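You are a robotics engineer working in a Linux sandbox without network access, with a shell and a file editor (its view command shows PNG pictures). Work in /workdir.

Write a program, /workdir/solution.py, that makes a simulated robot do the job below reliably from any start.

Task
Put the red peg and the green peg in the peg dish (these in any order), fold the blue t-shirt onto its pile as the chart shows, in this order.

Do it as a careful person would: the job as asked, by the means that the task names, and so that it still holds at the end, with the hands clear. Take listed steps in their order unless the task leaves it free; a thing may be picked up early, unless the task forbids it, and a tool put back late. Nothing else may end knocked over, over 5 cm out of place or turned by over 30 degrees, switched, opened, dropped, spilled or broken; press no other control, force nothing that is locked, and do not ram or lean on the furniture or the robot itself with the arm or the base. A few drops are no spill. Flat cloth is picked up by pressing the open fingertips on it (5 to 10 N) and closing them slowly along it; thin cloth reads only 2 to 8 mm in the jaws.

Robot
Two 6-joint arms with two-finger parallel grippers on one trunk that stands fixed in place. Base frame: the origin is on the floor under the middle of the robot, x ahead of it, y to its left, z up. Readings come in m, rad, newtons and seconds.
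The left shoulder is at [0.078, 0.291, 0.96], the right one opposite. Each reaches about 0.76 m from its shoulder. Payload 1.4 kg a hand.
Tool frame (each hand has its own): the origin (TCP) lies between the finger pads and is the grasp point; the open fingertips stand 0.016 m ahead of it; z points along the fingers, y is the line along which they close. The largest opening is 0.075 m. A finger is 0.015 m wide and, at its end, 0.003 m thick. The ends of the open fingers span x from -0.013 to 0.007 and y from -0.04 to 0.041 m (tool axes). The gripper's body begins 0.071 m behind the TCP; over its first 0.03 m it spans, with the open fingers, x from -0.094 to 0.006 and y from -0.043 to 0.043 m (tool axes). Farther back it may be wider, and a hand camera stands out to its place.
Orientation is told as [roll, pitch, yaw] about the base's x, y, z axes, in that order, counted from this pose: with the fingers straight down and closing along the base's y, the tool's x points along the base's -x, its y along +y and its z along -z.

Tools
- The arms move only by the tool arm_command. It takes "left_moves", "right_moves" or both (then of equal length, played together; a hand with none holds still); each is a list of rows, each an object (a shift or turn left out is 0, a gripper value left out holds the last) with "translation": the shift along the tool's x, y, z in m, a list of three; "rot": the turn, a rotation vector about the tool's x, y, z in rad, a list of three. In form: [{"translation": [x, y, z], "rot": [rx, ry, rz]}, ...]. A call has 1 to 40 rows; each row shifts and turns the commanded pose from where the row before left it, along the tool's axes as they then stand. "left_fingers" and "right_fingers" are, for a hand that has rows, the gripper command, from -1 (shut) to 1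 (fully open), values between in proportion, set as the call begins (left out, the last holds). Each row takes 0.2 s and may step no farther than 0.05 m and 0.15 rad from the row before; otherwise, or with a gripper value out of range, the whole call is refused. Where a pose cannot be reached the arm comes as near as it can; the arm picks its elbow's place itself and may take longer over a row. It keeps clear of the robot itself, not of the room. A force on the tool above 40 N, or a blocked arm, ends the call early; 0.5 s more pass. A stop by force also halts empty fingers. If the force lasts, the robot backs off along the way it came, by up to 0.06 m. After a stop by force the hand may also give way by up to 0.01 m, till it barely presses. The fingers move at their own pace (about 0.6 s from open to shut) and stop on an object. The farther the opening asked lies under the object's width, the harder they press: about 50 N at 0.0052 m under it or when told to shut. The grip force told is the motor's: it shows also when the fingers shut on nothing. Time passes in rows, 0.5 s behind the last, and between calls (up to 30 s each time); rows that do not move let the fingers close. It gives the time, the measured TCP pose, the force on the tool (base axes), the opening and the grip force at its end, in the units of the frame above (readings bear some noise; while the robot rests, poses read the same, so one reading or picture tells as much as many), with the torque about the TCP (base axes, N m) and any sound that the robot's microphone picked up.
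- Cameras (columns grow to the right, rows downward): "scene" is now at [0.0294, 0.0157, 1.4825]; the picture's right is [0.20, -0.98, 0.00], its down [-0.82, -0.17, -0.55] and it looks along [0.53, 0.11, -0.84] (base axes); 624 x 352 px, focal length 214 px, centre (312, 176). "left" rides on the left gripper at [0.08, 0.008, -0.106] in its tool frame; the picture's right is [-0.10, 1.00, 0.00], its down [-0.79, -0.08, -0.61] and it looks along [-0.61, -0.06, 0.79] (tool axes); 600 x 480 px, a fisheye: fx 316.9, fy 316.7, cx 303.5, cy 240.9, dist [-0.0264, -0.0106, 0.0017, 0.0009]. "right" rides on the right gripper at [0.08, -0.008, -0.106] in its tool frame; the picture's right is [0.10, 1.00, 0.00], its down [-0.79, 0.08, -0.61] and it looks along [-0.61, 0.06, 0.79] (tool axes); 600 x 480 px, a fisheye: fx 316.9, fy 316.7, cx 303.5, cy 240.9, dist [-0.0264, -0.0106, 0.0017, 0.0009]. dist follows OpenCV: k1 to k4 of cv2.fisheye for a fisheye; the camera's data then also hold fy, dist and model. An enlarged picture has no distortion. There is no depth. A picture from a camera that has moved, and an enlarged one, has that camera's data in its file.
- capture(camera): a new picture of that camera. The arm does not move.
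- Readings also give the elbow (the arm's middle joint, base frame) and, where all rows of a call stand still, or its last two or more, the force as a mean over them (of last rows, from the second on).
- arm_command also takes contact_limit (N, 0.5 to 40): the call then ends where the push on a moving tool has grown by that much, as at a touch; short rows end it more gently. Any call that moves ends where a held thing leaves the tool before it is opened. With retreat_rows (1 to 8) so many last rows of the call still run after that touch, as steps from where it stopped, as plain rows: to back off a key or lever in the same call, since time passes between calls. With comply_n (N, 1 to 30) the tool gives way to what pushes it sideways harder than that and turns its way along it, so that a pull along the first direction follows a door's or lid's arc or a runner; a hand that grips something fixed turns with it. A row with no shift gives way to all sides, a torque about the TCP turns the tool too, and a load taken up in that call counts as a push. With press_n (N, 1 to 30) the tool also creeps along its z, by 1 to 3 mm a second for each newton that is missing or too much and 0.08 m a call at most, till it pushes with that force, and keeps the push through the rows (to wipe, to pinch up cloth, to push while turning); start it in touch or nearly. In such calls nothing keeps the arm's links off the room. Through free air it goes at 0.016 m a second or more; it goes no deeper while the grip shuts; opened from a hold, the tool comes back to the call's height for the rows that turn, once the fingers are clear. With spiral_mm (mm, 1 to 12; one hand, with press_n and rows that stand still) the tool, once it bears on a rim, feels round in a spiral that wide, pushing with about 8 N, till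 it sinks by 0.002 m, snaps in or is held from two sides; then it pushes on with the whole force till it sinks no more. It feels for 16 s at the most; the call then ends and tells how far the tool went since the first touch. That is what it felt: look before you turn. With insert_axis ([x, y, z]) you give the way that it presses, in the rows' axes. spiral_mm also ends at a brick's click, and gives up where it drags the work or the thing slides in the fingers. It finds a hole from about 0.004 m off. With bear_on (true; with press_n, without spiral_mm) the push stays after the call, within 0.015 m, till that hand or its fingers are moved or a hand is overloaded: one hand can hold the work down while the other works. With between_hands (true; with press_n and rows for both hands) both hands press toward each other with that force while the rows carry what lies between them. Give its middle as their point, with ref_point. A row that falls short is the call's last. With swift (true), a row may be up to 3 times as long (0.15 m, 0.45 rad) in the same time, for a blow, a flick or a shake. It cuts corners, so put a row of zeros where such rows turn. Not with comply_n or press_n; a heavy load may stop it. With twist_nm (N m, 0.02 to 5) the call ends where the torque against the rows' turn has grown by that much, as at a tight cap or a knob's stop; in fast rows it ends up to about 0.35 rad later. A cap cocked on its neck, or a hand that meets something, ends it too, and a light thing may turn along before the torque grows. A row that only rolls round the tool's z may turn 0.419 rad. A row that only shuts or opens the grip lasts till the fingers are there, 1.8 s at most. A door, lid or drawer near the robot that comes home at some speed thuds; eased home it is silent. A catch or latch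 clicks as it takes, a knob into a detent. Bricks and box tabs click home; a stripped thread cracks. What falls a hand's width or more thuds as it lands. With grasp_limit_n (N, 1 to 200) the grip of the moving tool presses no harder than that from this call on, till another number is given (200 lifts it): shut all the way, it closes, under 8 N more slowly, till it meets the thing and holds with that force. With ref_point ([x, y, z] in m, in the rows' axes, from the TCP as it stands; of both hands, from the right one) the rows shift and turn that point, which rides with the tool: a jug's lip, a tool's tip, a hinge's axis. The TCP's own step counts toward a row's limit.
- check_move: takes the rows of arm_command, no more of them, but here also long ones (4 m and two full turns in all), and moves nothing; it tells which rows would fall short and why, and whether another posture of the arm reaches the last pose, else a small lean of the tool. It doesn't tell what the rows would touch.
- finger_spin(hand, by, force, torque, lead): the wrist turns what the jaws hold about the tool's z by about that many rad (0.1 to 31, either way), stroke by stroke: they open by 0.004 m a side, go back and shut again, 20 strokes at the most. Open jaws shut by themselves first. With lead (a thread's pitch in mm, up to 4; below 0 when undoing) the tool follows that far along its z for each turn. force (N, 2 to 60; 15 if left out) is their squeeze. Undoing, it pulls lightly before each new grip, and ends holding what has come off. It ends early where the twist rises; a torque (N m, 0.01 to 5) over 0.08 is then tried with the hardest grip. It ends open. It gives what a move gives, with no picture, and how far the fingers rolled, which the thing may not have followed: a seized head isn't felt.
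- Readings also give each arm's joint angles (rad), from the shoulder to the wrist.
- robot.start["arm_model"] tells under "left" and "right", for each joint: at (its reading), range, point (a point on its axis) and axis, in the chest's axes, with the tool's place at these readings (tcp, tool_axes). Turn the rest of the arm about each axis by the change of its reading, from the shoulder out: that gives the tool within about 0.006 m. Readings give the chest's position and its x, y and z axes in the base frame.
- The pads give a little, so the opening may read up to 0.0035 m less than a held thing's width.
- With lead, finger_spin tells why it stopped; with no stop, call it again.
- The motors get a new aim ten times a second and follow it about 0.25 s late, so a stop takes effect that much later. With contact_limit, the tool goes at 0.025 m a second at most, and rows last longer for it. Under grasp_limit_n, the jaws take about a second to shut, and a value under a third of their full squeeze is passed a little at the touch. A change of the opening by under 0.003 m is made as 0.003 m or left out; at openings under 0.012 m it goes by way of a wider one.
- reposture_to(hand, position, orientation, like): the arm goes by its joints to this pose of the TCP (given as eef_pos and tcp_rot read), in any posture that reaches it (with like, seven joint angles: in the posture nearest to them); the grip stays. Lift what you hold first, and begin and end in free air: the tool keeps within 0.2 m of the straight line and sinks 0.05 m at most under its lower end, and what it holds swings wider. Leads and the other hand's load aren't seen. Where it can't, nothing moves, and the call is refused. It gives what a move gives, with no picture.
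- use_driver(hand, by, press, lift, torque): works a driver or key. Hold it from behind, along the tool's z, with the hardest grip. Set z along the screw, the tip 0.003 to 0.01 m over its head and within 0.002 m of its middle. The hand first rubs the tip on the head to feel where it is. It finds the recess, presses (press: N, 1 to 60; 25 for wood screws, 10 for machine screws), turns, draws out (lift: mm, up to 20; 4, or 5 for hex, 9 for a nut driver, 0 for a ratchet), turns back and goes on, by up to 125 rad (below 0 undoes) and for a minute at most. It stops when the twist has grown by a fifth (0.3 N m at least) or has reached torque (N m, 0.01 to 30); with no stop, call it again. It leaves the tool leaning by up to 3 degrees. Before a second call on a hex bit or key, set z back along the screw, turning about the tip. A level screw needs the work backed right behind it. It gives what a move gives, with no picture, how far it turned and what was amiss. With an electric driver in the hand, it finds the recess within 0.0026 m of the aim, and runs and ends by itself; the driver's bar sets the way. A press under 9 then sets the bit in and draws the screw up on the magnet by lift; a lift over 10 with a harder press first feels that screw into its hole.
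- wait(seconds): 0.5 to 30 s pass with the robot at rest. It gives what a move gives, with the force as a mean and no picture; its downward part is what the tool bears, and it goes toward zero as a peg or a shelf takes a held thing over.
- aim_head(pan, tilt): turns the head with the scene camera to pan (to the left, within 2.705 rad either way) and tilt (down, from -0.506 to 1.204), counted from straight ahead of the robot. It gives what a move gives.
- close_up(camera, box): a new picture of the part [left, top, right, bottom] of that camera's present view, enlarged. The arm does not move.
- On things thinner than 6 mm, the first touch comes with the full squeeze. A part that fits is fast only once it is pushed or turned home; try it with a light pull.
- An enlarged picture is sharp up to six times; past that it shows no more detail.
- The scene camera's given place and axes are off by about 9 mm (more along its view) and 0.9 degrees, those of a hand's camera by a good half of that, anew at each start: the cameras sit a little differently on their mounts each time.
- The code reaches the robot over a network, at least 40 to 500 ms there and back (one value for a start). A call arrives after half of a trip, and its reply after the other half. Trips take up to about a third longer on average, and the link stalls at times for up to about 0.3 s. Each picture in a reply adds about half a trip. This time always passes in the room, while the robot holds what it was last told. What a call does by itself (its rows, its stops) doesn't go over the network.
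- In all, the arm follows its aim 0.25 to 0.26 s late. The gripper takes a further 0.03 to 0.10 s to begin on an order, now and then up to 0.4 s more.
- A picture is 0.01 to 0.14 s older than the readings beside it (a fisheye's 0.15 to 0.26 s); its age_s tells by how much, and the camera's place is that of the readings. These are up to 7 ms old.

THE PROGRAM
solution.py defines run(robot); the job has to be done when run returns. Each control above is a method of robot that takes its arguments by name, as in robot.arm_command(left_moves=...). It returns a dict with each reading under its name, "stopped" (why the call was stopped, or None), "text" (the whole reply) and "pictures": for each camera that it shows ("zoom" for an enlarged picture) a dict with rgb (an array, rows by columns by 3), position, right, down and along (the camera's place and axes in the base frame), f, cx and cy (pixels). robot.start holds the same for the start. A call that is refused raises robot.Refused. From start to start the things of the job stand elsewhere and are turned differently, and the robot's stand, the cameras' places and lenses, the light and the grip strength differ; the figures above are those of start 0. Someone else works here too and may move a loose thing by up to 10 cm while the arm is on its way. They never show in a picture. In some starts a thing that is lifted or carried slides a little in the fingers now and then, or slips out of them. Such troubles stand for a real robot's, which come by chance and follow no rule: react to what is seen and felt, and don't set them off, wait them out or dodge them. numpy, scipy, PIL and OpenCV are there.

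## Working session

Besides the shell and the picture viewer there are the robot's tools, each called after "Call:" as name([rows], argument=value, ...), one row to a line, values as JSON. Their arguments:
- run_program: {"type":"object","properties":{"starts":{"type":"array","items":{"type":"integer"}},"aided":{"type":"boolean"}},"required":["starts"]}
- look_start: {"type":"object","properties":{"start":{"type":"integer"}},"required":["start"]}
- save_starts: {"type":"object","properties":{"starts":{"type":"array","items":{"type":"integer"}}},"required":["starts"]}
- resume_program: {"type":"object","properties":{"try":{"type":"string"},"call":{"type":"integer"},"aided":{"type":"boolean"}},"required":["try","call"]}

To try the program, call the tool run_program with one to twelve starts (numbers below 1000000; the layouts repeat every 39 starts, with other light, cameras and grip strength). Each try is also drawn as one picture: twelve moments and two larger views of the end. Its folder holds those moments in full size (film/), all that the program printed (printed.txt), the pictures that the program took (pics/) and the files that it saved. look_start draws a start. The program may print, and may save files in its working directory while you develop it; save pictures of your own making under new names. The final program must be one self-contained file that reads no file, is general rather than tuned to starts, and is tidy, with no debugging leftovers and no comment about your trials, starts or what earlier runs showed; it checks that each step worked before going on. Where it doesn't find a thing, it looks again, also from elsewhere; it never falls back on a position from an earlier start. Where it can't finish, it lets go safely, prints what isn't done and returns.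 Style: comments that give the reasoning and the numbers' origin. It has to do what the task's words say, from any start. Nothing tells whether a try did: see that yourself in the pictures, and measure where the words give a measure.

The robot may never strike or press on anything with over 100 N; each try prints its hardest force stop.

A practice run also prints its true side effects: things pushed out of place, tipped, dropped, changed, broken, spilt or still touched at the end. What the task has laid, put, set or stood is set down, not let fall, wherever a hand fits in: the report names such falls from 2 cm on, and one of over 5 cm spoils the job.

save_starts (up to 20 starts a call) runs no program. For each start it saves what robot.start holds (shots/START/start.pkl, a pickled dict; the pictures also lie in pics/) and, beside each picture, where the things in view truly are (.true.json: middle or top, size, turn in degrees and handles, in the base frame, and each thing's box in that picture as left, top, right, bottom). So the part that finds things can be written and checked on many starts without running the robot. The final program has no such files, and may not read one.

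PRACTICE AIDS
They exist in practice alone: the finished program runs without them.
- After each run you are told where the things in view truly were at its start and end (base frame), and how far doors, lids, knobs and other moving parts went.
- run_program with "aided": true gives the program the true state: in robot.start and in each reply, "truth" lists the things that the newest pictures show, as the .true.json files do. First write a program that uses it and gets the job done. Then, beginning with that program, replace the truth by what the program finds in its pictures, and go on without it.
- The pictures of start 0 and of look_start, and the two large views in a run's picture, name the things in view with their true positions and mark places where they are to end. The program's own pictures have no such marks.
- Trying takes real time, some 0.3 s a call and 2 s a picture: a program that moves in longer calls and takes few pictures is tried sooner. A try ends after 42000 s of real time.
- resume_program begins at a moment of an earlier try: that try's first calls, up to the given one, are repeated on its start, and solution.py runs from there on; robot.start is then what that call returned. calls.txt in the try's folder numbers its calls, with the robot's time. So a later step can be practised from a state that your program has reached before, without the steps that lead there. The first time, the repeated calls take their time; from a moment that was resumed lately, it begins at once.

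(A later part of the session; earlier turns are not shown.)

```bash
cd /workdir; cat p/h_spread.py
```

```text
# ---------------------------------------------------------------- spreading the shirt
# The outline of half the shirt as it lies flat: distance from the middle line, height above the hem.
PATTERN = np.array([[0.04, 0], [0.148, 0], [0.15, 0.245], [0.19, 0.23], [0.245, 0.305], [0.137, 0.378], [0.052, 0.423]])
HALF_BODY, (PEAK, SHIRT_LENGTH) = PATTERN[2, 0], PATTERN[-1] + [0.003, 0]
LONGEST = 0.52                                  # the shirt's diagonal: it hangs no lower than this
FOLDED_WIDTH, FOLDED_LENGTH = 0.18, 0.22        # as the chart and the pile have them
FOLD = FOLDED_WIDTH / 2                         # from the middle line
PATIENCE = 470.0                                # robot's time after which it gives up, s; two or three fresh starts
FRESH_START = 150.0                             # the least time that it takes to spread the shirt anew, s
TOLERANCE = 0.025                               # by the task, for the size and for the edges on the pile


class Stage:
    """The place on the table where the shirt is worked on, lying sideways, with the pile and the dish.

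    "out" runs across the shirt, away from the robot, and "along" to the left.
    """

    def __init__(self, body, table):
        self.body, self.table = body, table
        self.pile = find_pile(body, table)
        self.dish = Box(body, 'dish', dish_map, DISH_SIZE, DISH_RIM, *rectangle(table.dish)[::2])
        x, y, turn = (a.ravel() for a in np.meshgrid(
            np.arange(0.25, 0.6, 0.01), np.arange(-0.36, 0.36, 0.015), np.arange(-1.0, 0.55, 0.1)))
        middle = np.stack([x, y], -1)

        def spots(outs, alongs):
            return placed(np.array(list(itertools.product(outs, alongs))), middle, turn)

        covered = spots([-0.1, 0, 0.1, 0.2, 0.25], np.linspace(-0.23, 0.23, 5))
        cost = (beyond(0.025 - sample(distance_to(table.chart), covered)).max(1)
                + 3 * beyond(0.005 - sample(table.depth, covered)).max(1)
                + 2 * beyond(0.27 - spots([-0.11], [-0.18, 0.18])[..., 0]).max(1) + 0.05 * turn ** 2)
        for hand in BOTH:
            corners = np.hstack([spots([0.137], [0.197 * SIDE[hand]]), spots([0.18], [0.14 * SIDE[hand]])])
            cost += 6 * beyond(length(corners - WAIST[hand, :2]) - 0.48).max(1) ** 2
        best = np.argmin(cost)
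        self.middle, self.out, self.along = middle[best], heading(turn[best]), across(heading(turn[best]))
        self.near = max(-0.1, 0.05 - sample(table.depth, self.middle))     # loose cloth slides off an edge
        self.hem_hand = None                # on whose side the hem lay when the shirt was last turned over
        note('stage', self.middle, turn[best], 'cost', cost[best])  #dev

    def at(self, out, along=0.0):
        """A place on the stage, as the hands reckon it."""
        offset = (self.body.offset(LEFT) + self.body.offset(RIGHT)) / 2
        return self.middle + offset + out * self.out + along * self.along

    def shirt(self, height=0.003):
        """Map of the shirt, from a picture of the stage or else of the whole table."""
        for region in (self.middle + np.array([[-0.2, -0.38], [0.36, 0.38], [-0.2, 0.38], [0.36, -0.38]]), None):
            self.view = self.body.scene(region)
            allowed = ~grown(self.pile.cover, 0.012) & ~self.table.chart & (self.table.depth > -0.06)
            if found := parts(cloth_map(self.view, TABLE + height) & allowed & (length(MAP_POINTS) < 0.95), 0.006):
                tell(self.body, 'seen')  #dev
                return found[0]
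        raise Trouble('the shirt is not in sight')

    def free(self, *things):
        """Map of the distance to the chart, some other things, and the table's edge."""
        return np.minimum(distance_to(np.any([self.table.chart, *things], 0)), self.table.depth + 0.03)

    def clear(self):
        """Slide the pile and the dish out of the room to either side that the shirt and the hands take."""
        for box, side, room, other in ((self.pile, -1, 0.275, self.dish), (self.dish, 1, 0.255, self.pile)):
            def gap(middle, angle):
                return np.min(side * (placed(CORNERS * box.size, middle, angle) - self.middle) @ self.along, -1)

            def cost(middle, angle):
                return (beyond(room + 0.025 - gap(middle, angle)) + 0.2 * box.from_home(middle, angle)
                        + beyond(0.05 - sample(self.table.depth, middle)) + beyond(0.32 - middle[..., 0]))

            if gap(box.middle, box.angle) < room:
                if box is self.pile:
                    box.drag(cost)
                else:
                    box.push(cost, self.free(other.map, self.shirt()))

    def restore(self):
        """Push both back to within 0.02 m and 0.2 rad; more pushes would only shift the pile's layers."""
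        for box, other in ((self.pile, self.dish), (self.dish, self.pile)):
            def cost(middle, angle):
                return beyond(length(middle - box.home[0]) - 0.018) + 0.1 * beyond(np.abs(wrap(angle - box.home[1])) - 0.2)

            with contextlib.suppress(Blocked):
                box.push(cost, self.free(other.map))
            self.body.park()
        for box in (self.pile, self.dish):
            if length(box.middle - box.home[0]) > 0.045:
                raise Trouble(f'the {box.name} is not back in its place')


class Lie:
    """How the shirt lies, by the outline of its far side: its hem's middle, and its ways across and up."""

    def __init__(self, cloth, stage):
        start = MAP_POINTS[cloth].mean(0) + 0.08 * stage.out, bearing(stage.out)
        edge = along_border(PATTERN, 0.016) - [0.1, 0.2]
        # Shoulder and armpit tell best how it lies; the hem's corner or the cuff may be tucked under.
        upper, inner = edge[(edge[:, 0] < 0.11) & (edge[:, 1] > -0.1)], edge[edge[:, 0] < 0.08]
        fits = [fit_shape(cloth, upper * [1, -SIDE[hand]], *start, 0.12, 0.4) for hand in BOTH]
        self.hem_hand = int(np.argmin([fit[0] - 0.002 * (hand == stage.hem_hand) for hand, fit in enumerate(fits)]))
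        rough, middle, angle = fits[self.hem_hand]
        whole = fit_shape(cloth, inner * [1, -SIDE[self.hem_hand]], middle, angle, 0.012, 0.12)
        # A smooth side fits within 0.005 m, and any other outline within some 0.012 m.
        self.smooth = whole[0] < 0.0085
        middle, angle = whole[1:] if self.smooth else (middle, angle)
        self.cloth, self.out = cloth, heading(angle)
        self.up = -SIDE[self.hem_hand] * across(self.out)
        self.origin = middle - 0.1 * self.out - 0.2 * self.up
        self.sideways = (self.smooth or rough < 0.0095) and area(cloth) > 0.06
        # Smooth, it is 0.39 m long on the line of the far fold; a shorter one is tucked under or twisted.
        self.sideways &= np.sum(sample(cloth.astype(float), self.at(FOLD - 0.008, np.arange(-0.1, 0.5, CELL)[:, None]))) * CELL > 0.355
        # The sleeve draws the fit by up to 0.015 m, so the collar is told by its own far peak.
        border = outline(cloth)
        outs, ups = np.array([self.out, self.up]) @ (border - self.origin).T
        self.peak = border[np.argmax(ndimage.uniform_filter1d(ups - 2 * beyond(np.abs(outs - PEAK) - 0.03), 7, mode='wrap'))]
        self.fold, outward, straight = straight_side(cloth, -self.out)
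        self.inward = -outward
        hem, self.shoulder = (np.array([self.origin, self.peak]) - self.fold) @ self.inward - [0, PEAK]
        # Of the back nothing but blue shows, and of the front 0.0014 square metres of print or more.
        blue, light = stage.view.on_level(TABLE + 0.003, stage.view.blue, stage.view.light)
        self.face_up = area(grown(cloth, -0.02) & ~blue & (light > np.median(light[cloth]) - 0.1)) > 0.0002
        # Below the sleeves the light changes by 1 to 2 % a cell on smooth cloth, and by 3 % or more at a pleat.
        back = self.at(np.arange(0.02, 0.125, CELL)[:, None, None], np.arange(0.04, 0.19, CELL)[:, None])
        pleat = np.percentile(ndimage.gaussian_gradient_magnitude(sample(light, back), 2), 97)
        self.neat = (self.sideways and self.smooth and area(cloth) > 0.085 and straight > 0.22 and pleat < 0.028 and not self.face_up
                     and FOLD - 0.02 < min(hem, self.shoulder) and hem < FOLD + 0.035 and self.shoulder < FOLD + 0.022)
        note('lie: misfit', rough, whole[0], 'sideways' if self.sideways else 'mess', 'area', area(cloth), 'hem', self.hem_hand, 'turn', np.degrees(angle), 'straight', straight, 'chord', np.sum(sample(cloth.astype(float), self.at(0.082, np.arange(-0.1, 0.5, CELL)[:, None]))) * CELL, 'UP' if self.face_up else 'DOWN', 'folds', np.array([hem, self.shoulder]), 'neat', self.neat, 'pleat', pleat)  #dev

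    def at(self, out, up):
        return self.origin + out * self.out + up * self.up


def hanging(body, stage):
    """How far the shirt hangs down, at 100 places from beside the left hand to beside the right one."""
    view, tips = body.scene(), np.array([body.tip(hand) for hand in BOTH])
    line = np.linspace(tips[0] + at_height(0.06 * stage.along, 0.0), tips[1] - at_height(0.06 * stage.along, 0.0), 100)
    drops = np.arange(0.03, tips[0, 2] - TABLE + 0.03, 0.004)
    pixels = view.pixels(line - drops[:, None, None] * UP)
    columns, rows = np.moveaxis(np.clip(pixels, 0, np.array(view.blue.shape[::-1]) - 1).astype(int), -1, 0)
    shown = sample(grown(stage.pile.cover, 0.02).astype(float), view.cast(pixels, TABLE)) == 0
    lowest = np.max((view.blue[rows, columns] & shown) * drops[:, None], 0)
    note('hung', np.sort(lowest)[-3], 'median', np.median(lowest), 'profile', lowest[2::5], 'spread', length(tips[0] - tips[-1])); look(body, 'hung')  #dev
    return lowest


def draw_taut(body, middle, way, height):
    """Lift the shirt by both hands and part them till it is taut. Returns how far apart they are."""
    lift(body, abreast(middle, way, max(spread_of(body), 0.2)), height)
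    # Taut cloth holds the soft arms back by about half of a step.
    while (spread := spread_of(body)) < LONGEST - 0.03:
        carry(body, {hand: [at_height(place, TABLE + height)] for hand, place in abreast(middle, way, spread + 0.045).items()})
        note('spread', spread, 'gain', spread_of(body) - spread)  #dev
        if spread_of(body) < spread + 0.031:
            break
    return spread_of(body) - 0.015


def outermost(stage, cloth, hands, direction=None):
    """The tip of the cloth that stands out the most in a direction, or else from the middle."""
    border, middle = outline(grown(grown(cloth, -0.007), 0.007)), MAP_POINTS[cloth].mean(0)
    reach = length(border[:, None] - WAIST[hands, :2])
    worth = (length(border - middle) if direction is None else (border - middle) @ unit(direction))
    worth -= 2 * (beyond(reach.min(1) - PINCH_REACH - 0.01) + beyond(0.02 - sample(stage.table.depth, border))
                  + beyond(0.27 - border[:, 0]))
    return border[np.argmax(ndimage.uniform_filter1d(worth, 5, mode='wrap'))]


def pick_at(cloth, tip):
    point = within(cloth, tip)
    return point, bearing(across(tip - point)), np.pi / 2


def take_tip(body, stage, cloth, direction):
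    """Pinch one tip of the lying shirt. Returns the hand that has it."""
    tip = outermost(stage, cloth, BOTH, direction)
    hand = int(np.argmin(length(tip - WAIST[:, :2])))
    pinch(body, cloth, {hand: pick_at(cloth, tip)})
    return hand


def trail(body, stage, holder, lowest):
    """Hang the shirt from one hand, and draw it out across the table till the hand is at some height."""
    way = SIDE[holder] * stage.along
    end = stage.at(stage.near + 0.12) + 0.25 * way
    lift(body, {holder: end - 0.44 * way}, LONGEST - 0.01)
    lay(body, {holder: end}, way, 0.46, 0.44, lowest)


def take_outermost(body, stage, holder, direction):
    """Pinch with the other hand the tip that stands out the most in a direction. Returns that hand."""
    other, cloth = 1 - holder, stage.shirt()
    pinch(body, cloth, {other: pick_at(cloth, outermost(stage, cloth, [other], direction))})
    return other


def lay_doubled(body, stage, holder, spread, deepest, aside):
    """Lay the shirt down with its lowest tip out, and let go with the other hand than the holder.

    That tip hangs aside from the middle, to the left. It comes to lie within reach of the free hand.
    """
    side, other, near = SIDE[holder], 1 - holder, stage.at(stage.near)[0]
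    shift = np.clip(-side * (0.03 + 0.6 * beyond(near - 0.3)) - aside, -0.07, 0.07)
    ends = abreast(stage.at(stage.near, shift), -stage.out, spread)
    hung = max(deepest + 0.02, 0.235)
    lay(body, ends, -stage.out, hung, np.clip(0.53 - near, 0.175, hung), 0.08)
    # The hand that keeps its grip leans out of the head's view of the cloth.
    carry(body, {other: [at_height(stage.at(stage.near + 0.03, -side * min(spread / 2, 0.17)), TABLE + 0.03)],
                 holder: [at_height(ends[holder], TABLE + 0.08)]}, wrists=[[np.r_[0, 0.6 * side * stage.along]]] * 2)
    withdraw(body, [other])


def lay_toward(body, stage, ends, out, hung, most=LONGEST):
    """Lay the hanging shirt down toward the robot, till the hands are at {hand: place}, and let it go.

    A sleeve hangs up to 0.1 m lower than the body, curled toward the robot, and is brushed out over
    the table first, from as far out as the chart allows. The body is drawn 0.03 m, which smooths it.
    """
    far = min(min((stage.at(0.305) - end) @ out, sample(distance_to(stage.table.chart), end + 0.25 * out) + 0.235)
              for end in ends.values())
    laid = min(hung + 0.03, far - 0.025, most)
    lift(body, {hand: end + far * out for hand, end in ends.items()}, hung + 0.12)
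    look(body, 'hung2')  #dev
    lay(body, ends, -out, hung, laid, first=[(far - 0.01, hung + 0.08), (laid + 0.015, hung + 0.055)])
    look(body, 'laid')  #dev
    withdraw(body, BOTH)


def lay_sideways(body, stage, spread):
    """Lay the shirt that hangs by its hem across the table, with the hem to the right, and let it go.

    The right hand takes the near corner, since the other way round the hem would end curled back.
    The middle line lies 0.14 m behind the table's edge if it can, so that only a sleeve hangs over.
    """
    way, hung = heading(bearing(-stage.along) + 0.05), SHIRT_LENGTH - 0.02
    end = stage.at(np.clip(0.14 - sample(stage.table.depth, stage.middle), 0.015, 0.04),
                   -np.clip(0.19 + stage.middle[1], 0.17, 0.21))
    lift(body, abreast(end - (hung + 0.025) * way, FLIP * way, spread), hung + 0.05)
    look(body, 'hung2')  #dev
    lay(body, abreast(end, FLIP * way, spread), way, hung, hung + 0.014, 0.026)
    look(body, 'laid')  #dev
    withdraw(body, BOTH)
    stage.hem_hand = RIGHT


def take_far_end(body, stage):
    """Pinch both corners of the end that lies on the far side. Returns whether that is the hem.

    The hem is straight and 0.3 m long, while the collar stands 0.045 m beyond the shoulders.
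    """
    cloth, slants = stage.shirt(), stage.out + np.outer(SIDE, stage.along)
    border = outline(cloth)
    corners = border[np.argmax(border @ (slants + 0.4 * stage.out).T, 0)]
    hem = corners[LEFT] - corners[RIGHT]
    up = across(unit(hem))
    is_hem = abs(length(hem) - 2 * HALF_BODY) < 0.04 and np.max((corners[LEFT] - border) @ up) < 0.022
    note('far end', 'HEM' if is_hem else 'COLLAR', length(hem), np.max((corners[LEFT] - border) @ up))  #dev
    if is_hem:
        # Jaws that close along the hem take both plies, and leave hardly any of it to flap over.
        sides = [corner - 0.02 * SIDE[hand] * unit(hem) for hand, corner in enumerate(corners)]
        picks = {hand: (chord(cloth, side, up)[0] + 0.014 * up, bearing(hem) + 0.15 * SIDE[hand], 0.3)
                 for hand, side in enumerate(sides)}
    else:
        picks = {hand: pick_at(cloth, outermost(stage, cloth, [hand], slants[hand])) for hand in BOTH}
    pinch(body, cloth, picks)
    return is_hem


def open_up(body, stage, newer):
    """Pass the shirt from corner to corner till it hangs by its hem, where it falls smooth, and lay it down.

    One hand keeps its corner, as a rule the one with the newer grip, and the other goes for the tip
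    that hangs lowest. How the shirt hangs tells what they hold, by PATTERN. From both sides of one
    end the other end hangs level, 0.27 m down or more, and can be laid out flat and taken. From a
    cuff and the opposite corner of the hem, the blunt tip of the other sleeve hangs lowest, nearer
    to the hem, and then the cuff is kept.
    """
    by_hem = False
    for _ in range(9):
        spread = draw_taut(body, stage.at(0.16), -stage.out, 0.48)
        drops = hanging(body, stage)
        low, lower, deepest = np.percentile(drops, [62, 85, 98])
        if by_hem and low > 0.34:
            note('ROUND end newer', newer, 'low', low)  #dev
            return lay_sideways(body, stage, spread)
        if low > 0.255 and lower - low < 0.03:
            note('ROUND cuffs newer', newer)  #dev
            end = stage.at(max(stage.near, -0.085))
            short = beyond(end[0] - 0.295)          # so much less is laid flat, to keep the far end within reach
            lay_toward(body, stage, abreast(end, -stage.out, spread), stage.out,
                       max(low - 0.055, 0.26) + 0.35 * short, 0.29 - short)
            by_hem = take_far_end(body, stage)
            continue
        aside = (0.5 - np.argsort(drops)[-8:].mean() / 99) * (spread + 0.135)
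        holder = 1 - newer if spread > 0.395 and aside * SIDE[newer] > 0.02 and lower > 0.88 * deepest else newer
        note('ROUND', 'diagonal' if holder == newer else 'swap', 'newer', newer, 'aside', aside, 'deepest', deepest)  #dev
        lay_doubled(body, stage, holder, spread, deepest, aside)
        newer, by_hem = take_outermost(body, stage, holder, stage.out), False
    raise Slip('the shirt does not hang open')


def turn_over(body, stage, lie):
    """Lift the shirt by the line on which its far side is to be folded, and lay it down toward the robot.

    That turns it over, with that side and its sleeve folded in on top, and what lay creased on the
    near side falls open.
    """
    # Where the shirt lies narrow its near side covers that line, so then it is only taken by its
    # edge. Face down it needs two turns anyway, and the first may as well do that.
    narrow = area(lie.cloth) < 0.078 or lie.shoulder < (0.035 if lie.face_up else FOLD - TOLERANCE)
    # The ridge in the fingers falls outward by 0.008 m at the hem, and inward by 0.01 m at the shoulder.
    lines = np.full(2, HALF_BODY - 0.025) if narrow else FOLD + np.array([-0.008, 0.01])
    stage.hem_hand = lie.hem_hand
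    hem = chord(lie.cloth, lie.at(lines[0], 0.2), lie.up)[0] + 0.032 * lie.up
    side = (chord(lie.cloth, hem, lie.out)[1] - hem) @ lie.out
    hem += np.clip(side - (HALF_BODY - lines[0]), -0.02, 0.02) * lie.out
    shoulder = chord(lie.cloth, lie.peak + (lines[1] - PEAK) * lie.out, lie.up)[1] - 0.022 * lie.up
    pinch(body, lie.cloth, {lie.hem_hand: (hem, bearing(lie.out), 0.4), 1 - lie.hem_hand: (shoulder, bearing(lie.out), 0.4)},
          at_hem=lie.hem_hand)
    check_hold(body, BOTH, ONE_PLY)
    # The shoulders need the most reach later on, so it is laid as far toward the hem's side as
    # leaves the near hem corner within reach of the other hand.
    shifts = SIDE[lie.hem_hand] * np.linspace(-0.06, 0.03, 10)
    corners = stage.at(-0.075, shifts[:, None] + 0.18 * SIDE[lie.hem_hand])
    shift = shifts[np.argmin(np.abs(length(corners - WAIST[1 - lie.hem_hand, :2]) - 0.56))]
    # The shoulders lie a little farther out, which leaves both hands room there when the hem comes up.
    out = heading(bearing(stage.out) + 0.07 * SIDE[lie.hem_hand])
    # It also lies as near to the robot as gives a hand 0.05 m between the far sleeve and the chart.
    room = sample(distance_to(stage.table.chart), stage.at(0.26, shift - 0.1 * SIDE[lie.hem_hand]))
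    ends = abreast(stage.at(np.clip(room - 0.05, -0.027, 0) - 0.078, shift), -out, spread_of(body) + 0.012)
    lay_toward(body, stage, ends, out, min(HALF_BODY + lines[0] + 0.006, 0.26))


def put_down(body, stage):
    """Lay on the stage what the hands still hold up, and park them open."""
    held = [hand for hand in BOTH if holds(body, hand) and body.tip(hand)[2] > TABLE + 0.035]
    withdraw(body, [hand for hand in BOTH if hand not in held])
    with contextlib.suppress(Slip):
        if len(held) == 2:
            lay_toward(body, stage, abreast(stage.at(0.0), -stage.out, min(spread_of(body), 0.4)), stage.out, 0.26)
        elif held:
            trail(body, stage, held[0], 0.02)
    withdraw(body, BOTH)


def spread_out(body, stage):
    """Shake the shirt out and turn it over till it lies face down with its near side folded in."""
    # Of a shirt that has been laid down the farthest tip is a free one; after a miss another is taken.
    directions = itertools.chain([None], itertools.cycle(stage.out + np.outer([0, 1, 0, -1], stage.along)))
    turns = None
    while body.reading['t'] < PATIENCE:
        try:
            cloth = stage.shirt()
            lie = None if turns is None else Lie(cloth, stage)
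            if turns and lie.neat:
                return
            # Where some turns have not smoothed it, it has a twist that only a fresh start takes out.
            if lie and lie.sideways and turns < (6 if lie.smooth else 3):
                turns += 1
                turn_over(body, stage, lie)
            else:
                turns, holder = None, take_tip(body, stage, cloth, next(directions))
                trail(body, stage, holder, 0.07)
                open_up(body, stage, take_outermost(body, stage, holder, -SIDE[holder] * stage.along))
                turns = 0
        except Slip as slip:
            note('SLIP', slip)  #dev
            put_down(body, stage)
    raise Trouble('the shirt could not be spread out')
```

```bash
cd /workdir; cat p/i_fold.py p/j_run.py
```

```text
# ---------------------------------------------------------------- folding the shirt
INSET = 0.017           # pinches lie this far inside an edge, so that both fingertips are on the cloth
BENDS = 0.048           # the bend at a fold and that under the fingers take up this much of a flap


def fold_over(body, ways, thickness, lean, turning):
    """Carry what the hands hold over an arc, by {hand: vector}, onto cloth of some thickness.

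    The ridge in the fingers stays upright while the flap turns over, so the edge ends curled back.
    To keep that curl plain and open, the fingers lean back, and the turning hands take on the
    mirror image of their grips.
    """
    arc = np.array([[0.08, 0, 0.4], [0.24, 0, 0.8], [0.5, 0, 1], [0.77, 0.3, 0.9], [0.96, 0.7, 0.45], [1, 1, 0]])
    stops = {hand: at_height(body.tip(hand)[:2] + arc[:, :1] * way,
                             TABLE + 0.005 + arc[:, 1:] @ [thickness, np.clip(0.35 * length(way), 0.04, 0.11)])
             for hand, way in ways.items()}
    spins = [2 * wrap(bearing(ways[hand]) - bearing(body.pinched[hand][:, 1]), np.pi) * (hand in turning) for hand in BOTH]
    carry(body, stops, 0.2, [np.c_[np.minimum(np.arange(1, 7) / 4.6, 1) * spin, np.outer(lean * arc[:, 0], unit(ways[LEFT]))]
                             for spin in np.clip(spins, -1.3, 1.3)])
    look(body, 'folded'); peek(body, BOTH)  #dev


def fold_far_side(body, stage):
    """Fold the far side in by its hem corner and its sleeve, as far out on that as the hand reaches."""
    lie = Lie(stage.shirt(), stage)
    if not lie.neat:
        raise Slip('the shirt does not lie flat')
    sleeve_hand = 1 - lie.hem_hand
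    corner = chord(lie.cloth, lie.at(0.12, 0.2), lie.up)[0] + 0.028 * lie.up
    corner = chord(lie.cloth, corner, lie.out)[1] - INSET * lie.out
    spots = [lie.at(out, up) for out, up in np.linspace([0.245, 0.305], [0.18, 0.32], 8)]
    spots = [within(lie.cloth, spot, 0.02 * (k == 0)) for k, spot in enumerate(spots)]
    picks = [(spot, bearing(lie.out) + 0.6 * SIDE[sleeve_hand], 0.5) for spot in spots]
    sleeve = next((pick for pick in picks if reaches(body, sleeve_hand, *pick)), picks[-1])
    points = pinch(body, lie.cloth, {lie.hem_hand: (corner, bearing(lie.out), 0.4), sleeve_hand: sleeve})
    # Soft folds bulge, most at the shoulder, so they are made tight. A flap of less than 0.078 m springs open,
    # and a wider near side calls for a wider far one, to keep the collar in the middle.
    widths = {lie.hem_hand: np.clip((corner - lie.fold) @ lie.inward + INSET - 0.078, 0.158, 0.172),
              sleeve_hand: FOLDED_WIDTH - 0.02 + np.clip(0.6 * (lie.shoulder - FOLD + 0.005), -0.008, 0.012)}
    note('far fold: widths', widths, 'points', {hand: (point - lie.fold) @ lie.inward for hand, point in points.items()})  #dev
    fold_over(body, {hand: (BENDS - 2 * ((point - lie.fold) @ lie.inward - widths[hand])) * lie.inward
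                     for hand, point in points.items()}, 0.018, 0.85, BOTH)
    withdraw(body, BOTH)
    return lie


def lower_corners(cloth, up, inset=INSET):
    """Picks at the two corners of the end opposite to up, the one nearer to the robot first,
    each with the side on which it lies; then the way up, the width and the length."""
    middle, up, wide, long = box_of(cloth, up)
    aside = across(up) * np.sign(across(up) @ middle)
    sides = chord(cloth, middle - (long / 2 - 0.035) * up, aside)
    sides += np.outer([1, -1], aside) * np.clip((length(sides[1] - sides[0]) - 0.14) / 2, 0.01, inset)      # two hands need 0.14 m
    corners = [chord(cloth, side, up)[0] + inset * up for side in sides]
    note('box', middle, np.degrees(bearing(up)), 'size', wide, long, 'fill', area(cloth) / wide / long, 'widths', np.array([length(np.diff(chord(cloth, middle + a * long * up, aside), axis=0))[0] for a in (-0.42, -0.2, 0, 0.2, 0.38)]))  #dev
    return corners, np.sign(across(up) @ aside) * np.array([-1, 1]), middle, up, wide, long


def fold_hem_up(body, stage, lie):
    """Fold the hem of the strip up to the shoulders; the hand that has to reach across takes the near corner."""
    cloth = stage.shirt(0.008)
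    corners, sides, middle, up, wide, long = lower_corners(cloth, lie.up)
    if abs(wide - FOLDED_WIDTH) > TOLERANCE or abs(long - SHIRT_LENGTH) > 2 * TOLERANCE:
        raise Slip('the sides are not folded in neatly')
    hands = (1 - lie.hem_hand, lie.hem_hand)
    points = pinch(body, cloth, {hand: (corner, bearing(up) - 0.6 * side, 0.4) for hand, corner, side in zip(hands, corners, sides)},
                   TABLE + 0.006)
    fold_over(body, {hand: (2 * (middle - points[hand]) @ up - BENDS) * up + 0.004 * side * across(up)
                     for hand, side in zip(hands, sides)}, 0.022, 0.0, [lie.hem_hand])
    withdraw(body, BOTH, [0.06 * up] * 2)
    return up


def folded(stage, up):
    """Map, middle and way to the collar of the folded shirt, if it has the chart's size."""
    cloth = stage.shirt(0.012)
    middle, up, wide, long = box_of(cloth, up)
    note('package', middle, np.degrees(bearing(up)), 'size', wide, long, 'fill', area(cloth) / wide / long)  #dev
    # The head also sees the near side of the layers, which adds some 0.008 m.
    sizes = np.array([wide, long]) - 0.008 * np.abs(np.array([across(up), up]) @ unit(middle))
    if np.max(np.abs(sizes - [FOLDED_WIDTH, FOLDED_LENGTH])) > TOLERANCE:
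        raise Slip('the shirt is not folded to size')
    return cloth, middle, up


def turn_round(body, stage, up):
    """Slide the folded shirt round till its collar points at the robot and both hands reach its fold.

    It goes to the left as far as it can, up to 0.11 m, which leaves room for the pile beside it.
    """
    goals = stage.middle + np.stack(np.mgrid[-0.1:0.1:0.005, -0.2:0.2:0.005], -1).reshape(-1, 2)
    tips = placed(np.array([[0.1, 0.07], [0.1, -0.07]]), goals, np.full(len(goals), bearing(stage.out)))
    goal = goals[np.argmin(0.2 * length(goals - [0.39, 0.11]) + beyond(0.1 - sample(stage.table.depth, goals))
                           + beyond(0.165 - sample(distance_to(stage.table.chart), goals))
                           + beyond(length(tips - WAIST[:, :2]) - PINCH_REACH).sum(-1))]
    for _ in range(2):
        _, middle, up = folded(stage, up)
        if length(middle - goal) < 0.025 and up @ stage.out < -0.985:
            return
        draw(body, (middle, bearing(-up)), (goal, bearing(stage.out)), TABLE + 0.008, 8.0)
        up = -stage.out


def fetch_pile(stage, package):
    """Draw the pile to where both hands reach over it, as near to its own place as can be.

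    Nearer to the robot than 0.39 m, no hand would get behind it to push it back.
    """
    pile, free = stage.pile, np.minimum(distance_to(package | stage.dish.map), stage.table.depth + 0.04)

    def cost(middle, angle):
        gap = sample(free, placed(pile.border[::4], middle, angle)).min(-1)
        tips = placed(np.outer(SIDE, [0, 0.075]) + [0.09, 0], middle, angle)
        return (0.05 * pile.from_home(middle, angle) + 0.3 * beyond(np.abs(wrap(angle - bearing(stage.out))) - 0.2)
                + 2 * beyond(0.04 - gap) + 2 * beyond(0.39 - middle[..., 0])
                + 0.6 * beyond(length(tips - WAIST[:, :2]) - PINCH_REACH).sum(-1)
                + beyond(0.13 - sample(distance_to(stage.table.chart), tips)).sum(-1))

    pile.beside = package
    pile.locate()
    pile.drag(cost)
    pile.beside = np.zeros(MAP_SHAPE, bool)


def put_on_pile(body, stage):
    """Hang the folded shirt up by its fold and lay it on the pile from the collar on, which turns it over."""
    pile, cloth = stage.pile, folded(stage, -stage.out)[0]
    fetch_pile(stage, cloth)
    corners, sides, middle, up, _, long = lower_corners(cloth, -stage.out, 0.021)
    # The outer fingers come down beside the fold, so that the jaws take all its layers.
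    points = pinch(body, cloth, {hand: (corners[np.argmin(sides * SIDE[hand])] - 0.014 * up, bearing(up), 0.12)
                                 for hand in BOTH}, TABLE + 0.012, 8.0, spin=0.8, trust=0.025)
    check_hold(body, BOTH, ONE_PLY)
    collar, hung = heading(pile.angle), long - 0.02
    note('hung', hung, 'spread', spread_of(body), 'points', points); look(body, 'pinched')  #dev
    # Each stop is a way toward the collar, a height, and the lean of the fingers. The collar comes
    # down just beyond the pile and is drawn up onto it, so that it cannot roll under.
    rise = np.array([[0.008, TABLE + 0.06, 0.1], [0.04, TABLE + 0.16, 0.3], [0.07, PILE_TOP + hung + 0.04, 0.5]])
    fall = np.array([[0.245, hung + 0.04, 0.6], [0.245, hung - 0.025, 0.6], [0.19, hung - 0.055, 0.6],
                     [0.125, 0.1, 0.7], [0.075, 0.05, 0.8], [0.035, 0.02, 0.8], [0.0, 0.012, 0.8]])
    stops = {}
    for hand, point in points.items():
        aside = (middle - point) @ across(up) + 0.005 * SIDE[hand]          # parting the hands keeps the fold taut
        end = pile.middle + body.offset(hand) + aside * across(collar) - (long / 2 - 0.014) * collar
        stops[hand] = np.vstack([at_height(body.tip(hand)[:2] + rise[:, :1] * up - 0.004 * SIDE[hand] * across(up), rise[:, 1]),
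                                 at_height(end + fall[:, :1] * collar, PILE_TOP + fall[:, 1])])
    wrists = np.vstack([np.c_[np.zeros(len(rise)), rise[:, 2:] * up],
                        np.c_[np.full(len(fall), wrap(pile.angle - bearing(-up))), -fall[:, 2:] * collar]])
    with body.room.touching('pile'):
        # In two moves, between which it stops swinging.
        carry(body, {hand: stop[:4] for hand, stop in stops.items()}, 0.22, [wrists[:4]] * 2)
        body.pinched = [leaned(axes, wrists[3, 1:]) for axes in body.pinched]
        look(body, 'package'); peek(body, BOTH)  #dev
        carry(body, {hand: stop[4:] for hand, stop in stops.items()}, 0.2, [wrists[4:] - wrists[3]] * 2)
        look(body, 'package'); note('ends', stops[LEFT][-1], stops[RIGHT][-1])  #dev
        withdraw(body, BOTH)
    pile.top = PILE_TOP + 0.025
    body.room.put('pile', pile.map, pile.top)
    slabs(body)  #dev


def on_pile(body, pile):
    """Whether the shirt lies on the pile with its print up, the same way round, and within its edges."""
    view = body.scene(pile.middle + 0.19 * heading(np.arange(8) * np.pi / 4))
    tell(body, 'ONPILE')  #dev
    cloth = cloth_map(view, PILE_TOP) & grown(pile.map, 0.08)
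    middle, up, wide, long = box_of(cloth, heading(pile.angle))
    suns = [(sun - pile.middle, wrap(angle - pile.angle)) for sun, angle in find_prints(view, pile.top)]
    note('on pile: pile', pile.middle, np.degrees(pile.angle), 'box', middle - pile.middle, np.degrees(wrap(bearing(up) - pile.angle)), wide, long, 'fill', area(cloth) / wide / long, 'suns', suns)  #dev
    # Seen from the head, a well laid shirt and its pile are some 0.02 m wider and longer than the chart says.
    return (area(cloth) > 0.96 * wide * long and wide < FOLDED_WIDTH + 0.035 and long < FOLDED_LENGTH + 0.042
            and any(length(shift) < 0.032 and abs(turn) < 0.17 for shift, turn in suns))


def take_off_pile(body, stage):
    pile = stage.pile
    with body.room.touching('pile'):
        pinch(body, pile.map, {LEFT: (pile.middle, pile.angle, np.pi / 2)}, PILE_TOP + 0.012)
        trail(body, stage, LEFT, 0.02)
    withdraw(body, BOTH)
    pile.top = PILE_TOP
    pile.locate()


def with_retry(step, body, stage, *more):
    """Each step first checks how the shirt lies, so one that slipped can simply be begun again."""
    for last in (False, False, True):
        try:
            return step(body, stage, *more)
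        except Slip as slip:
            note('SLIP', slip)  #dev
            put_down(body, stage)
            if last:
                raise


def fold_shirt(body, stage):
    while body.reading['t'] < PATIENCE:
        stage.clear()
        spread_out(body, stage)
        try:
            lie = with_retry(fold_far_side, body, stage)
            up = with_retry(fold_hem_up, body, stage, lie)
            turn_round(body, stage, up)
            with_retry(put_on_pile, body, stage)
        except Slip:
            continue
        if on_pile(body, stage.pile):
            return
        if body.reading['t'] > PATIENCE - FRESH_START:
            raise Trouble('the shirt does not lie square on its pile')
        with_retry(take_off_pile, body, stage)
    raise Trouble('the shirt is not folded')


# ---------------------------------------------------------------- the job
def run(robot):
    body, stage, left_to_do = Body(robot), None, ['the pegs into the dish', 'the shirt onto its pile']
    try:
        table = Table(body)
        put_pegs(body, table)
        del left_to_do[0]
        stage = Stage(body, table)
        fold_shirt(body, stage)
        del left_to_do[0]
    except (Trouble, robot.Refused) as trouble:
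        print(f'Not done: {" and ".join(left_to_do)}, since {trouble}.')
        note(_tb.format_exc())  #dev
    try:
        if stage:
            put_down(body, stage)
            stage.restore()
        body.park()
    except (Trouble, robot.Refused) as trouble:
        print(f'Not done: tidying up, since {trouble}.')
        note(_tb.format_exc())  #dev
    note('ALL DONE', left_to_do); slabs(body)  #dev
```

```bash
cd /workdir; cat p/a_head.py p/b_kin.py p/c_plan.py
```

```text
"""Put two pegs in their dish, then fold a crumpled t-shirt onto its pile."""
import contextlib
import itertools

import cv2
import numpy as np
from scipy import ndimage
from scipy.spatial.transform import Rotation

TABLE = 0.74                       # height of the table top, m
UP = np.array([0.0, 0.0, 1.0])
HANDS = ('left', 'right')
LEFT, RIGHT = 0, 1


class Trouble(Exception):
    """A step that cannot be done."""


class Slip(Trouble):
    """A step that went wrong, and is worth another try."""


class Blocked(Slip):
    """A pose that the arms did not get to."""


def length(v):
    return np.sqrt(np.einsum('...i,...i', v, v))


def unit(v):
    return v / (length(v)[..., None] + 1e-12)


def heading(angle):
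    return np.stack([np.cos(angle), np.sin(angle)], -1)


def bearing(v):
    return np.arctan2(v[..., 1], v[..., 0])


def across(v):
    """The level vector v turned a quarter to the left."""
    return np.stack([-v[..., 1], v[..., 0]], -1)


def beyond(values):
    return np.maximum(values, 0)


def wrap(angle, period=2 * np.pi):
    return (angle + period / 2) % period - period / 2


def at_height(xy, z):
    xy = np.asarray(xy)[..., :2]
    return np.concatenate([xy, np.broadcast_to(z, xy.shape[:-1])[..., None]], -1)


# ---------------------------------------------------------------- kinematics
# The lengths and ranges are those of robot.start["arm_model"], in closed form: a waist,
# three parallel pitch joints, a sideways lean and a roll whose axis misses the fingers.
# All places of a hand in this program are those of its tip, the middle between the fingertips.
SIDE = np.array([1.0, -1.0])
WAIST = np.array([[0.06, 0.3, 0.96], [0.06, -0.3, 0.96]])
SHOULDER, UPPER_ARM, FOREARM, WRIST, ELBOW_ZERO = 0.02, 0.264, 0.2523, 0.0739, 0.2401
TIP = 0.016                                                    # fingertips ahead of the TCP
WRIST_TO_TIP = np.array([0.044, 0.0, 0.1664 + TIP])
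# The ranges less 0.06 rad for corrections; the elbow also stays 0.3 rad short of straight.
JOINT_MIN = np.array([-2.52, -1.47, ELBOW_ZERO + 0.3, -1.47, 0.1, -2.0])
JOINT_MAX = np.array([2.95, 2.0, 2.99, 1.47, 3.04, 2.0])
STIFFNESS = np.array([80.0, 80.0, 80.0, 10.0, 10.0, 10.0])    # N m/rad, torque over lag
DOWN = np.diag([-1.0, 1.0, -1.0])                              # tool axes at roll = pitch = yaw = 0
FULL_OPENING = 0.075
# Balls that cover an arm: a place, the radius toward the room (below zero if it does not count
# there), and that toward the other arm, which also covers what check_move keeps apart.
# First fingers, body, wrist and hand camera, as x, y, z in tool axes.
TOOL_BALLS = np.array(
    [[0, 0, 0, 0.014, 0.022], [-0.008, 0, -0.025, 0.025, 0.031], [-0.025, 0, -0.05, 0.035, 0.032]]
    + [[x, side * y, z, *radii] for side in SIDE for x, y, z, *radii in (
        [-0.078, 0.028, -0.085, 0.022, 0.022], [-0.044, 0.028, -0.085, 0.022, 0.022],
        [-0.01, 0.028, -0.085, 0.022, 0.022], [-0.114, 0.075, -0.073, -0.03, -0.008])]
    + [[-0.044, 0, -0.125, 0.034, 0.034], [-0.044, 0, -0.166, 0.038, 0.038],
       [0.08, 0, -0.106, 0.018, 0.022], [0.035, 0, -0.12, 0.018, 0.018]]) - [0, 0, TIP, 0, 0]
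# Then the wrist's motor and the forearm, along and across their links.
WRIST_BALLS = np.array([[-0.023, -0.083, -0.03, 0.028], [0.027, -0.076, -0.03, 0.028]])
FOREARM_BALLS = np.array([[0, 0, 0.04, 0.052], [0.063, 0, 0.04, 0.042], [0.126, 0, 0.04, 0.036],
                          [0.189, 0, 0.04, 0.036], [0.252, 0, 0.04, 0.049], [0.041, -0.063, -0.03, 0.069]])
RADII, ARM_RADII = np.vstack([balls[:, -2:] for balls in (TOOL_BALLS, WRIST_BALLS, FOREARM_BALLS)]).T


def forward(hand, q):
    """Tip, tool axes and ball centres for joint angles; hand may be an array of hands."""
    side = SIDE[hand][..., None]
    waist, shoulder, elbow, pitch, lean, roll = np.moveaxis(q, -1, 0)[..., None]
    out = at_height(heading(-(side * waist)[..., 0]), 0.0)

    def link(angle):
        return np.sin(angle) * out + np.cos(angle) * UP

    pitch, lean, roll = shoulder + elbow + pitch, side * (lean - np.pi / 2), -side * roll
    first = WAIST[hand] + SHOULDER * out + UPPER_ARM * link(shoulder)
    forearm = [link(shoulder + elbow - ELBOW_ZERO + turn) for turn in (0, np.pi / 2)]
    ahead, aside, back = link(pitch), at_height(across(out), 0.0), link(pitch + np.pi / 2)
    z = np.cos(lean) * ahead + np.sin(lean) * aside
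    y = np.cos(lean) * aside - np.sin(lean) * ahead
    axes = np.stack([np.cos(roll) * back + np.sin(roll) * y,
                     np.cos(roll) * y - np.sin(roll) * back, z], -1)
    wrist = first + FOREARM * forearm[0] + WRIST * ahead
    tip = wrist + axes @ WRIST_TO_TIP
    balls = np.concatenate([tip[..., None, :] + TOOL_BALLS[:, :3] @ np.swapaxes(axes, -1, -2),
                            wrist[..., None, :] + WRIST_BALLS[:, :2] @ np.stack([z, back], -2),
                            first[..., None, :] + FOREARM_BALLS[:, :2] @ np.stack(forearm, -2)], -2)
    return tip, axes, balls


def inverse(hand, tip, axes):
    """Joint angles for tool poses; a pose beyond reach gives a straight elbow."""
    side, wrist = SIDE[hand], tip - axes @ WRIST_TO_TIP - WAIST[hand]
    azimuth, x, z = bearing(wrist), axes[..., 0], axes[..., 2]
    out = at_height(heading(azimuth), 0.0)
    pitch = wrap(np.arctan2(np.sum(z * out, -1), z[..., 2]) - 2.0) + 2.0
    lean = np.arcsin(np.clip(np.sum(z * np.cross(UP, out), -1), -1, 1))
    back = np.cos(pitch)[..., None] * out - np.sin(pitch)[..., None] * UP
    roll = np.arctan2(np.sum(x * np.cross(z, back), -1), np.sum(x * back, -1))
    far = length(wrist[..., :2]) - SHOULDER - WRIST * np.sin(pitch)
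    high = wrist[..., 2] - WRIST * np.cos(pitch)
    bend = np.arccos(np.clip((far ** 2 + high ** 2 - UPPER_ARM ** 2 - FOREARM ** 2)
                             / (2 * UPPER_ARM * FOREARM), -1, 1))
    shoulder = np.arctan2(far, high) - np.arctan2(FOREARM * np.sin(bend),
                                                  UPPER_ARM + FOREARM * np.cos(bend))
    elbow = bend + ELBOW_ZERO
    return np.stack([-side * azimuth, shoulder, elbow, pitch - shoulder - elbow,
                     np.pi / 2 + side * lean, -side * roll], -1)


def tool_axes(yaw, tilt):
    """Fingers down, closing across the direction yaw, their tips tilted toward it."""
    yaw, tilt = np.broadcast_arrays(yaw, tilt)
    toward = at_height(heading(yaw), 0.0)
    y = np.cross(UP, toward)
    z = np.sin(tilt)[..., None] * toward - np.cos(tilt)[..., None] * UP
    return np.stack([np.cross(y, z), y, z], -1)


def turned(axes, angle):
    return Rotation.from_rotvec(angle * UP).as_matrix() @ axes


def leaned(axes, lean):
    """Tool axes turned so that the wrist moves toward a level vector, by its length in rad."""
    return Rotation.from_rotvec(at_height(across(lean), 0.0)).as_matrix() @ axes


def pressing(hand, q, force):
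    """The joint command that makes the soft arm at q push straight down with that force."""
    probes = forward(hand, q + 1e-4 * np.vstack([np.zeros(6), np.eye(6)]))[0][:, 2]
    return q - force * (probes[1:] - probes[0]) / 1e-4 / STIFFNESS


# ---------------------------------------------------------------- maps and motion planning
CELL = 0.002                                     # side of a map cell, m
MAP_ORIGIN, MAP_SHAPE = np.array([-0.1, -0.9]), (550, 900)     # rows along x, columns along y
MAP_POINTS = MAP_ORIGIN + CELL * np.stack(np.indices(MAP_SHAPE), -1)
# The trunk's shoulder plate, with the 0.017 m that the robot itself keeps from it.
PLATE = np.array([[-0.3, -0.427, 0.853], [0.174, 0.427, 0.912]])
MARGIN = 0.012                                   # covers the arms' lag and reading errors
ROOMY = 0.045                                    # the clearance that is kept where it costs little
BOTH = np.array([LEFT, RIGHT])


def sample(field, xy):
    cells = np.moveaxis((np.asarray(xy)[..., :2] - MAP_ORIGIN) / CELL, -1, 0)
    flat = ndimage.map_coordinates(field, cells.reshape(2, -1), float, order=1, mode='nearest')
    return flat.reshape(cells.shape[1:])


def distance_to(mask):
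    """Distance of each map cell from a region, below zero inside it."""
    outside, inside = (cv2.distanceTransform(m.astype(np.uint8), cv2.DIST_L2, 5)
                       for m in (mask == 0, mask != 0))
    return np.clip((outside - inside) * CELL, -1, 1)


def box_distance(excess):
    return length(np.maximum(excess, 0)) + np.minimum(excess.max(-1), 0)


class Room:
    """What the arms keep clear of: table, trunk, and named blocks that stand on the table."""

    def __init__(self):
        self.blocks = {}
        self.touched = ()                 # the blocks that are being worked on, and are not avoided
        self.wider = np.zeros(2)          # further distance to keep from the room, and between the arms

    def put(self, name, mask, top):
        self.blocks[name] = (distance_to(mask), top)

    @contextlib.contextmanager
    def touching(self, *names):
        self.touched = names
        try:
            yield
        finally:
            self.touched = ()

    def clearance(self, balls):
        """Free space round each ball; the two finger balls may touch the table."""
        free = box_distance(np.abs(balls - PLATE.mean(0)) - np.ptp(PLATE, axis=0) / 2)
        free[..., 2:] = np.minimum(free[..., 2:], balls[..., 2:, 2] - TABLE)
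        for name, (field, top) in self.blocks.items():
            if name not in self.touched:
                free = np.minimum(free, box_distance(np.stack([sample(field, balls), balls[..., 2] - top], -1)))
        return free - RADII


def arm_gaps(a, b):
    """Free space between each ball of one arm and each of the other."""
    square = (np.sum(a * a, -1)[..., :, None] + np.sum(b * b, -1)[..., None, :]
              - 2 * a @ np.swapaxes(b, -1, -2))
    return np.sqrt(np.maximum(square, 0)) - ARM_RADII[:, None] - ARM_RADII


def refine(room, path, fixed, points, axes, pull, twist):
    """Bend a joint path (steps, hands, joints) toward wanted tips and axes (Gauss-Newton).

    pull and twist weigh the points and axes; what is marked fixed stays. The weights put
    joint ranges and clearance first, then the points, the axes and smoothness. Returns the
    path and its worst fault in metres: a point missed, or a ball far inside the margin.
    """
    steps = len(path)
    loose = np.repeat(~fixed.ravel(), 6)
    change = np.diff(np.eye(steps), axis=0)
    smooth = np.kron(0.03 ** 2 * change.T @ change, np.diag([1, 1, 1, 0.4, 0.4, 0.3] * 2))
    probes = 1e-4 * np.vstack([np.zeros(12), np.eye(12)]).reshape(13, 1, 2, 6)

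    def errors(q, wider=room.wider):
        tip, now, balls = forward(BOTH, q)
        gaps = arm_gaps(balls[..., 0, :, :], balls[..., 1, :, :]) - wider[1] - MARGIN / 2     # both arms stray
        free = np.minimum(room.clearance(balls) - wider[0], np.stack([gaps.min(-1), gaps.min(-2)], -2))
        turn = (now - axes) * twist[..., None, None]
        return np.concatenate([pull[..., None] * (tip - points),
                               -2 * beyond(MARGIN - free) - 0.15 * beyond(ROOMY - free),
                               turn[..., 1], turn[..., 2],
                               2 * (q - np.clip(q, JOINT_MIN, JOINT_MAX))], -1)

    def cost(q):
        return np.sum(errors(q) ** 2) + q.ravel() @ smooth @ q.ravel()

    worst, damping = cost(path), 1e-3
    for _ in range(30):
        error = errors(path + probes).reshape(13, steps, -1)
        slope = np.moveaxis(error[1:] - error[0], 0, 1) / 1e-4
        normal = smooth.copy()
        for k, block in enumerate(slope @ np.swapaxes(slope, 1, 2)):
            normal[12 * k:12 * k + 12, 12 * k:12 * k + 12] += block
        descent = -(slope @ error[0][..., None]).ravel() - smooth @ path.ravel()
        normal, before = normal[np.ix_(loose, loose)], worst
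        for _ in range(7):
            trial = path.copy()
            trial.reshape(-1)[loose] += np.linalg.solve(normal + damping * np.eye(len(normal)),
                                                        descent[loose])
            if (value := cost(trial)) < worst:
                path, worst, damping = trial, value, damping / 4
                break
            damping = damping * 6 + 1e-5
        if before - worst < 0.003 * before:
            break
    path = np.where(fixed[..., None], path, np.clip(path, JOINT_MIN - 0.02, JOINT_MAX + 0.02))
    error = errors(path, (0, 0))
    fault = np.maximum(length(error[..., :3]) * (pull >= 1), -error[..., 3:3 + len(RADII)].min(-1) / 2)
    return path, np.max(fault * ~fixed)


def plan_transit(room, start, goals, height=TABLE + 0.115):
    """A path to joint goals {hand: q} that climbs steeply and crosses above the heap."""
    end = np.array([np.clip(goals[hand], JOINT_MIN, JOINT_MAX) if hand in goals else start[hand] for hand in BOTH])
    share = 0.5 - 0.5 * np.cos(np.linspace(0, np.pi, 14))
    path = start + share[:, None, None] * (end - start)
    points, axes, _ = forward(BOTH, path)
    ramps = [points[k, :, 2] + 3 * length((points - points[k])[..., :2]) for k in (0, -1)]
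    points[..., 2] = np.maximum(points[..., 2], np.minimum(height, np.minimum(*ramps)))
    fixed = np.tile([hand not in goals for hand in BOTH], (len(path), 1))
    fixed[[0, -1]] = True
    weights = np.ones(fixed.shape)
    return refine(room, path, fixed, points, axes, 0.2 * weights, 0.01 * weights)


def plan_carry(room, start, tracks, turns=None, twist=0.012):
    """A path on which tips follow {hand: points} and keep their axes, or take on {hand: axes}."""
    steps = 1 + len(next(iter(tracks.values())))
    path = np.tile(start, (steps, 1, 1))
    points, axes, _ = forward(BOTH, path)
    fixed = np.ones((steps, 2), bool)
    for hand, track in tracks.items():
        points[1:, hand], fixed[1:, hand] = track, False
    for hand, end in (turns or {}).items():
        if end.ndim == 2:
            turn = Rotation.from_matrix(end @ axes[0, hand].T).as_rotvec()
            end = Rotation.from_rotvec(np.linspace(0 * turn, turn, steps)[1:]).as_matrix() @ axes[0, hand]
        axes[1:, hand] = end
    weights = np.ones(fixed.shape)
    # The search ends in the nearest hollow, so it begins at the wanted poses, or else at the start.
    wanted = np.clip(np.unwrap(inverse(BOTH, points, axes), axis=0), JOINT_MIN, JOINT_MAX)
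    best = refine(room, np.where(fixed[..., None], path, wanted), fixed, points, axes, weights, twist * weights)
    if best[1] > MARGIN / 2:
        best = min(best, refine(room, path, fixed, points, axes, weights, twist * weights), key=lambda plan: plan[1])
    return best


def grips(room, hand, point, closing, slack, max_tilt, spin=0.0, lean=0.0):
    """Poses with both fingertips level at a point, best first: their costs and joints.

    closing is the wanted direction of the jaws' travel, and slack how far it may be off;
    max_tilt is passed only where nothing else reaches.
    The wrist keeps room for a later spin about the upright. With a lean it also stands out from
    the robot, and one fingertip is higher than the other.
    """
    off, flip, tilt = (a.ravel() for a in np.meshgrid(
        np.linspace(-1, 1, 15), (-0.5 * np.pi, 0.5 * np.pi), np.linspace(-1, 1, 19) * (max_tilt + 0.225)))
    axes = leaned(tool_axes(closing + off * slack + flip, tilt), np.array([lean, 0.0]))
    tip = point + np.outer(np.abs(axes[:, 2, :2]) @ [0.007, 0.02], UP)
    q = inverse(hand, np.stack([tip, tip + 0.04 * UP]), axes)
    spare = np.minimum(q - JOINT_MIN, JOINT_MAX - q).min((0, 2))
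    free = room.clearance(forward(hand, q[0])[2]).min(-1)
    cost = (0.5 * off ** 2 + 4 * tilt ** 2 + 25 * beyond(np.abs(tilt) - max_tilt) + 0.05 * q[0, :, 5] ** 2
            + 2 * beyond(0.15 - spare) + 30 * beyond(2 * MARGIN - free) + 100 * beyond(MARGIN - free)
            + 10 * beyond(np.abs(q[0, :, 5] + SIDE[hand] * spin) - JOINT_MAX[5]))
    order = [k for k in np.argsort(cost) if spare[k] > 0 and free[k] > MARGIN / 2]
    return cost[order], q[0, order]


def shifted(hand, q, by):
    """The joints for the pose of q moved by a vector."""
    tip, axes, _ = forward(hand, q)
    return inverse(hand, tip + by, axes)


def best_pair(options, rises, wider):
    """Of each hand's grips the cheapest two that keep the arms apart.

    That also holds when they are lifted by their rises, and when either hand trails the other upward.
    """
    if not all(len(cost) for cost, _ in options):
        return None
    costs, poses = zip(*([a[::len(a) // 130 + 1] for a in option] for option in options))
    shares = ([0, 1, 0.4, 0], [0, 1, 0, 0.4])
    balls = [forward(hand, np.stack([shifted(hand, q, share * rises[hand] * UP) for share in shares[hand]], 1))[2]
             .astype(np.float32) for hand, q in enumerate(poses)]
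    gap = np.array([arm_gaps(left, balls[RIGHT]).min((1, 2, 3)) for left in balls[LEFT]]) - wider
    cost = costs[LEFT][:, None] + costs[RIGHT] + 15 * beyond(ROOMY - gap) + 100 * beyond(2 * MARGIN - gap)
    i, j = np.unravel_index(np.argmin(np.where(gap > 0, cost, np.inf)), cost.shape)
    note('pair gap', gap[i, j] + wider, 'cost', cost[i, j])  #dev
    return (poses[LEFT][i], poses[RIGHT][j]) if gap[i, j] > 0 else None
```

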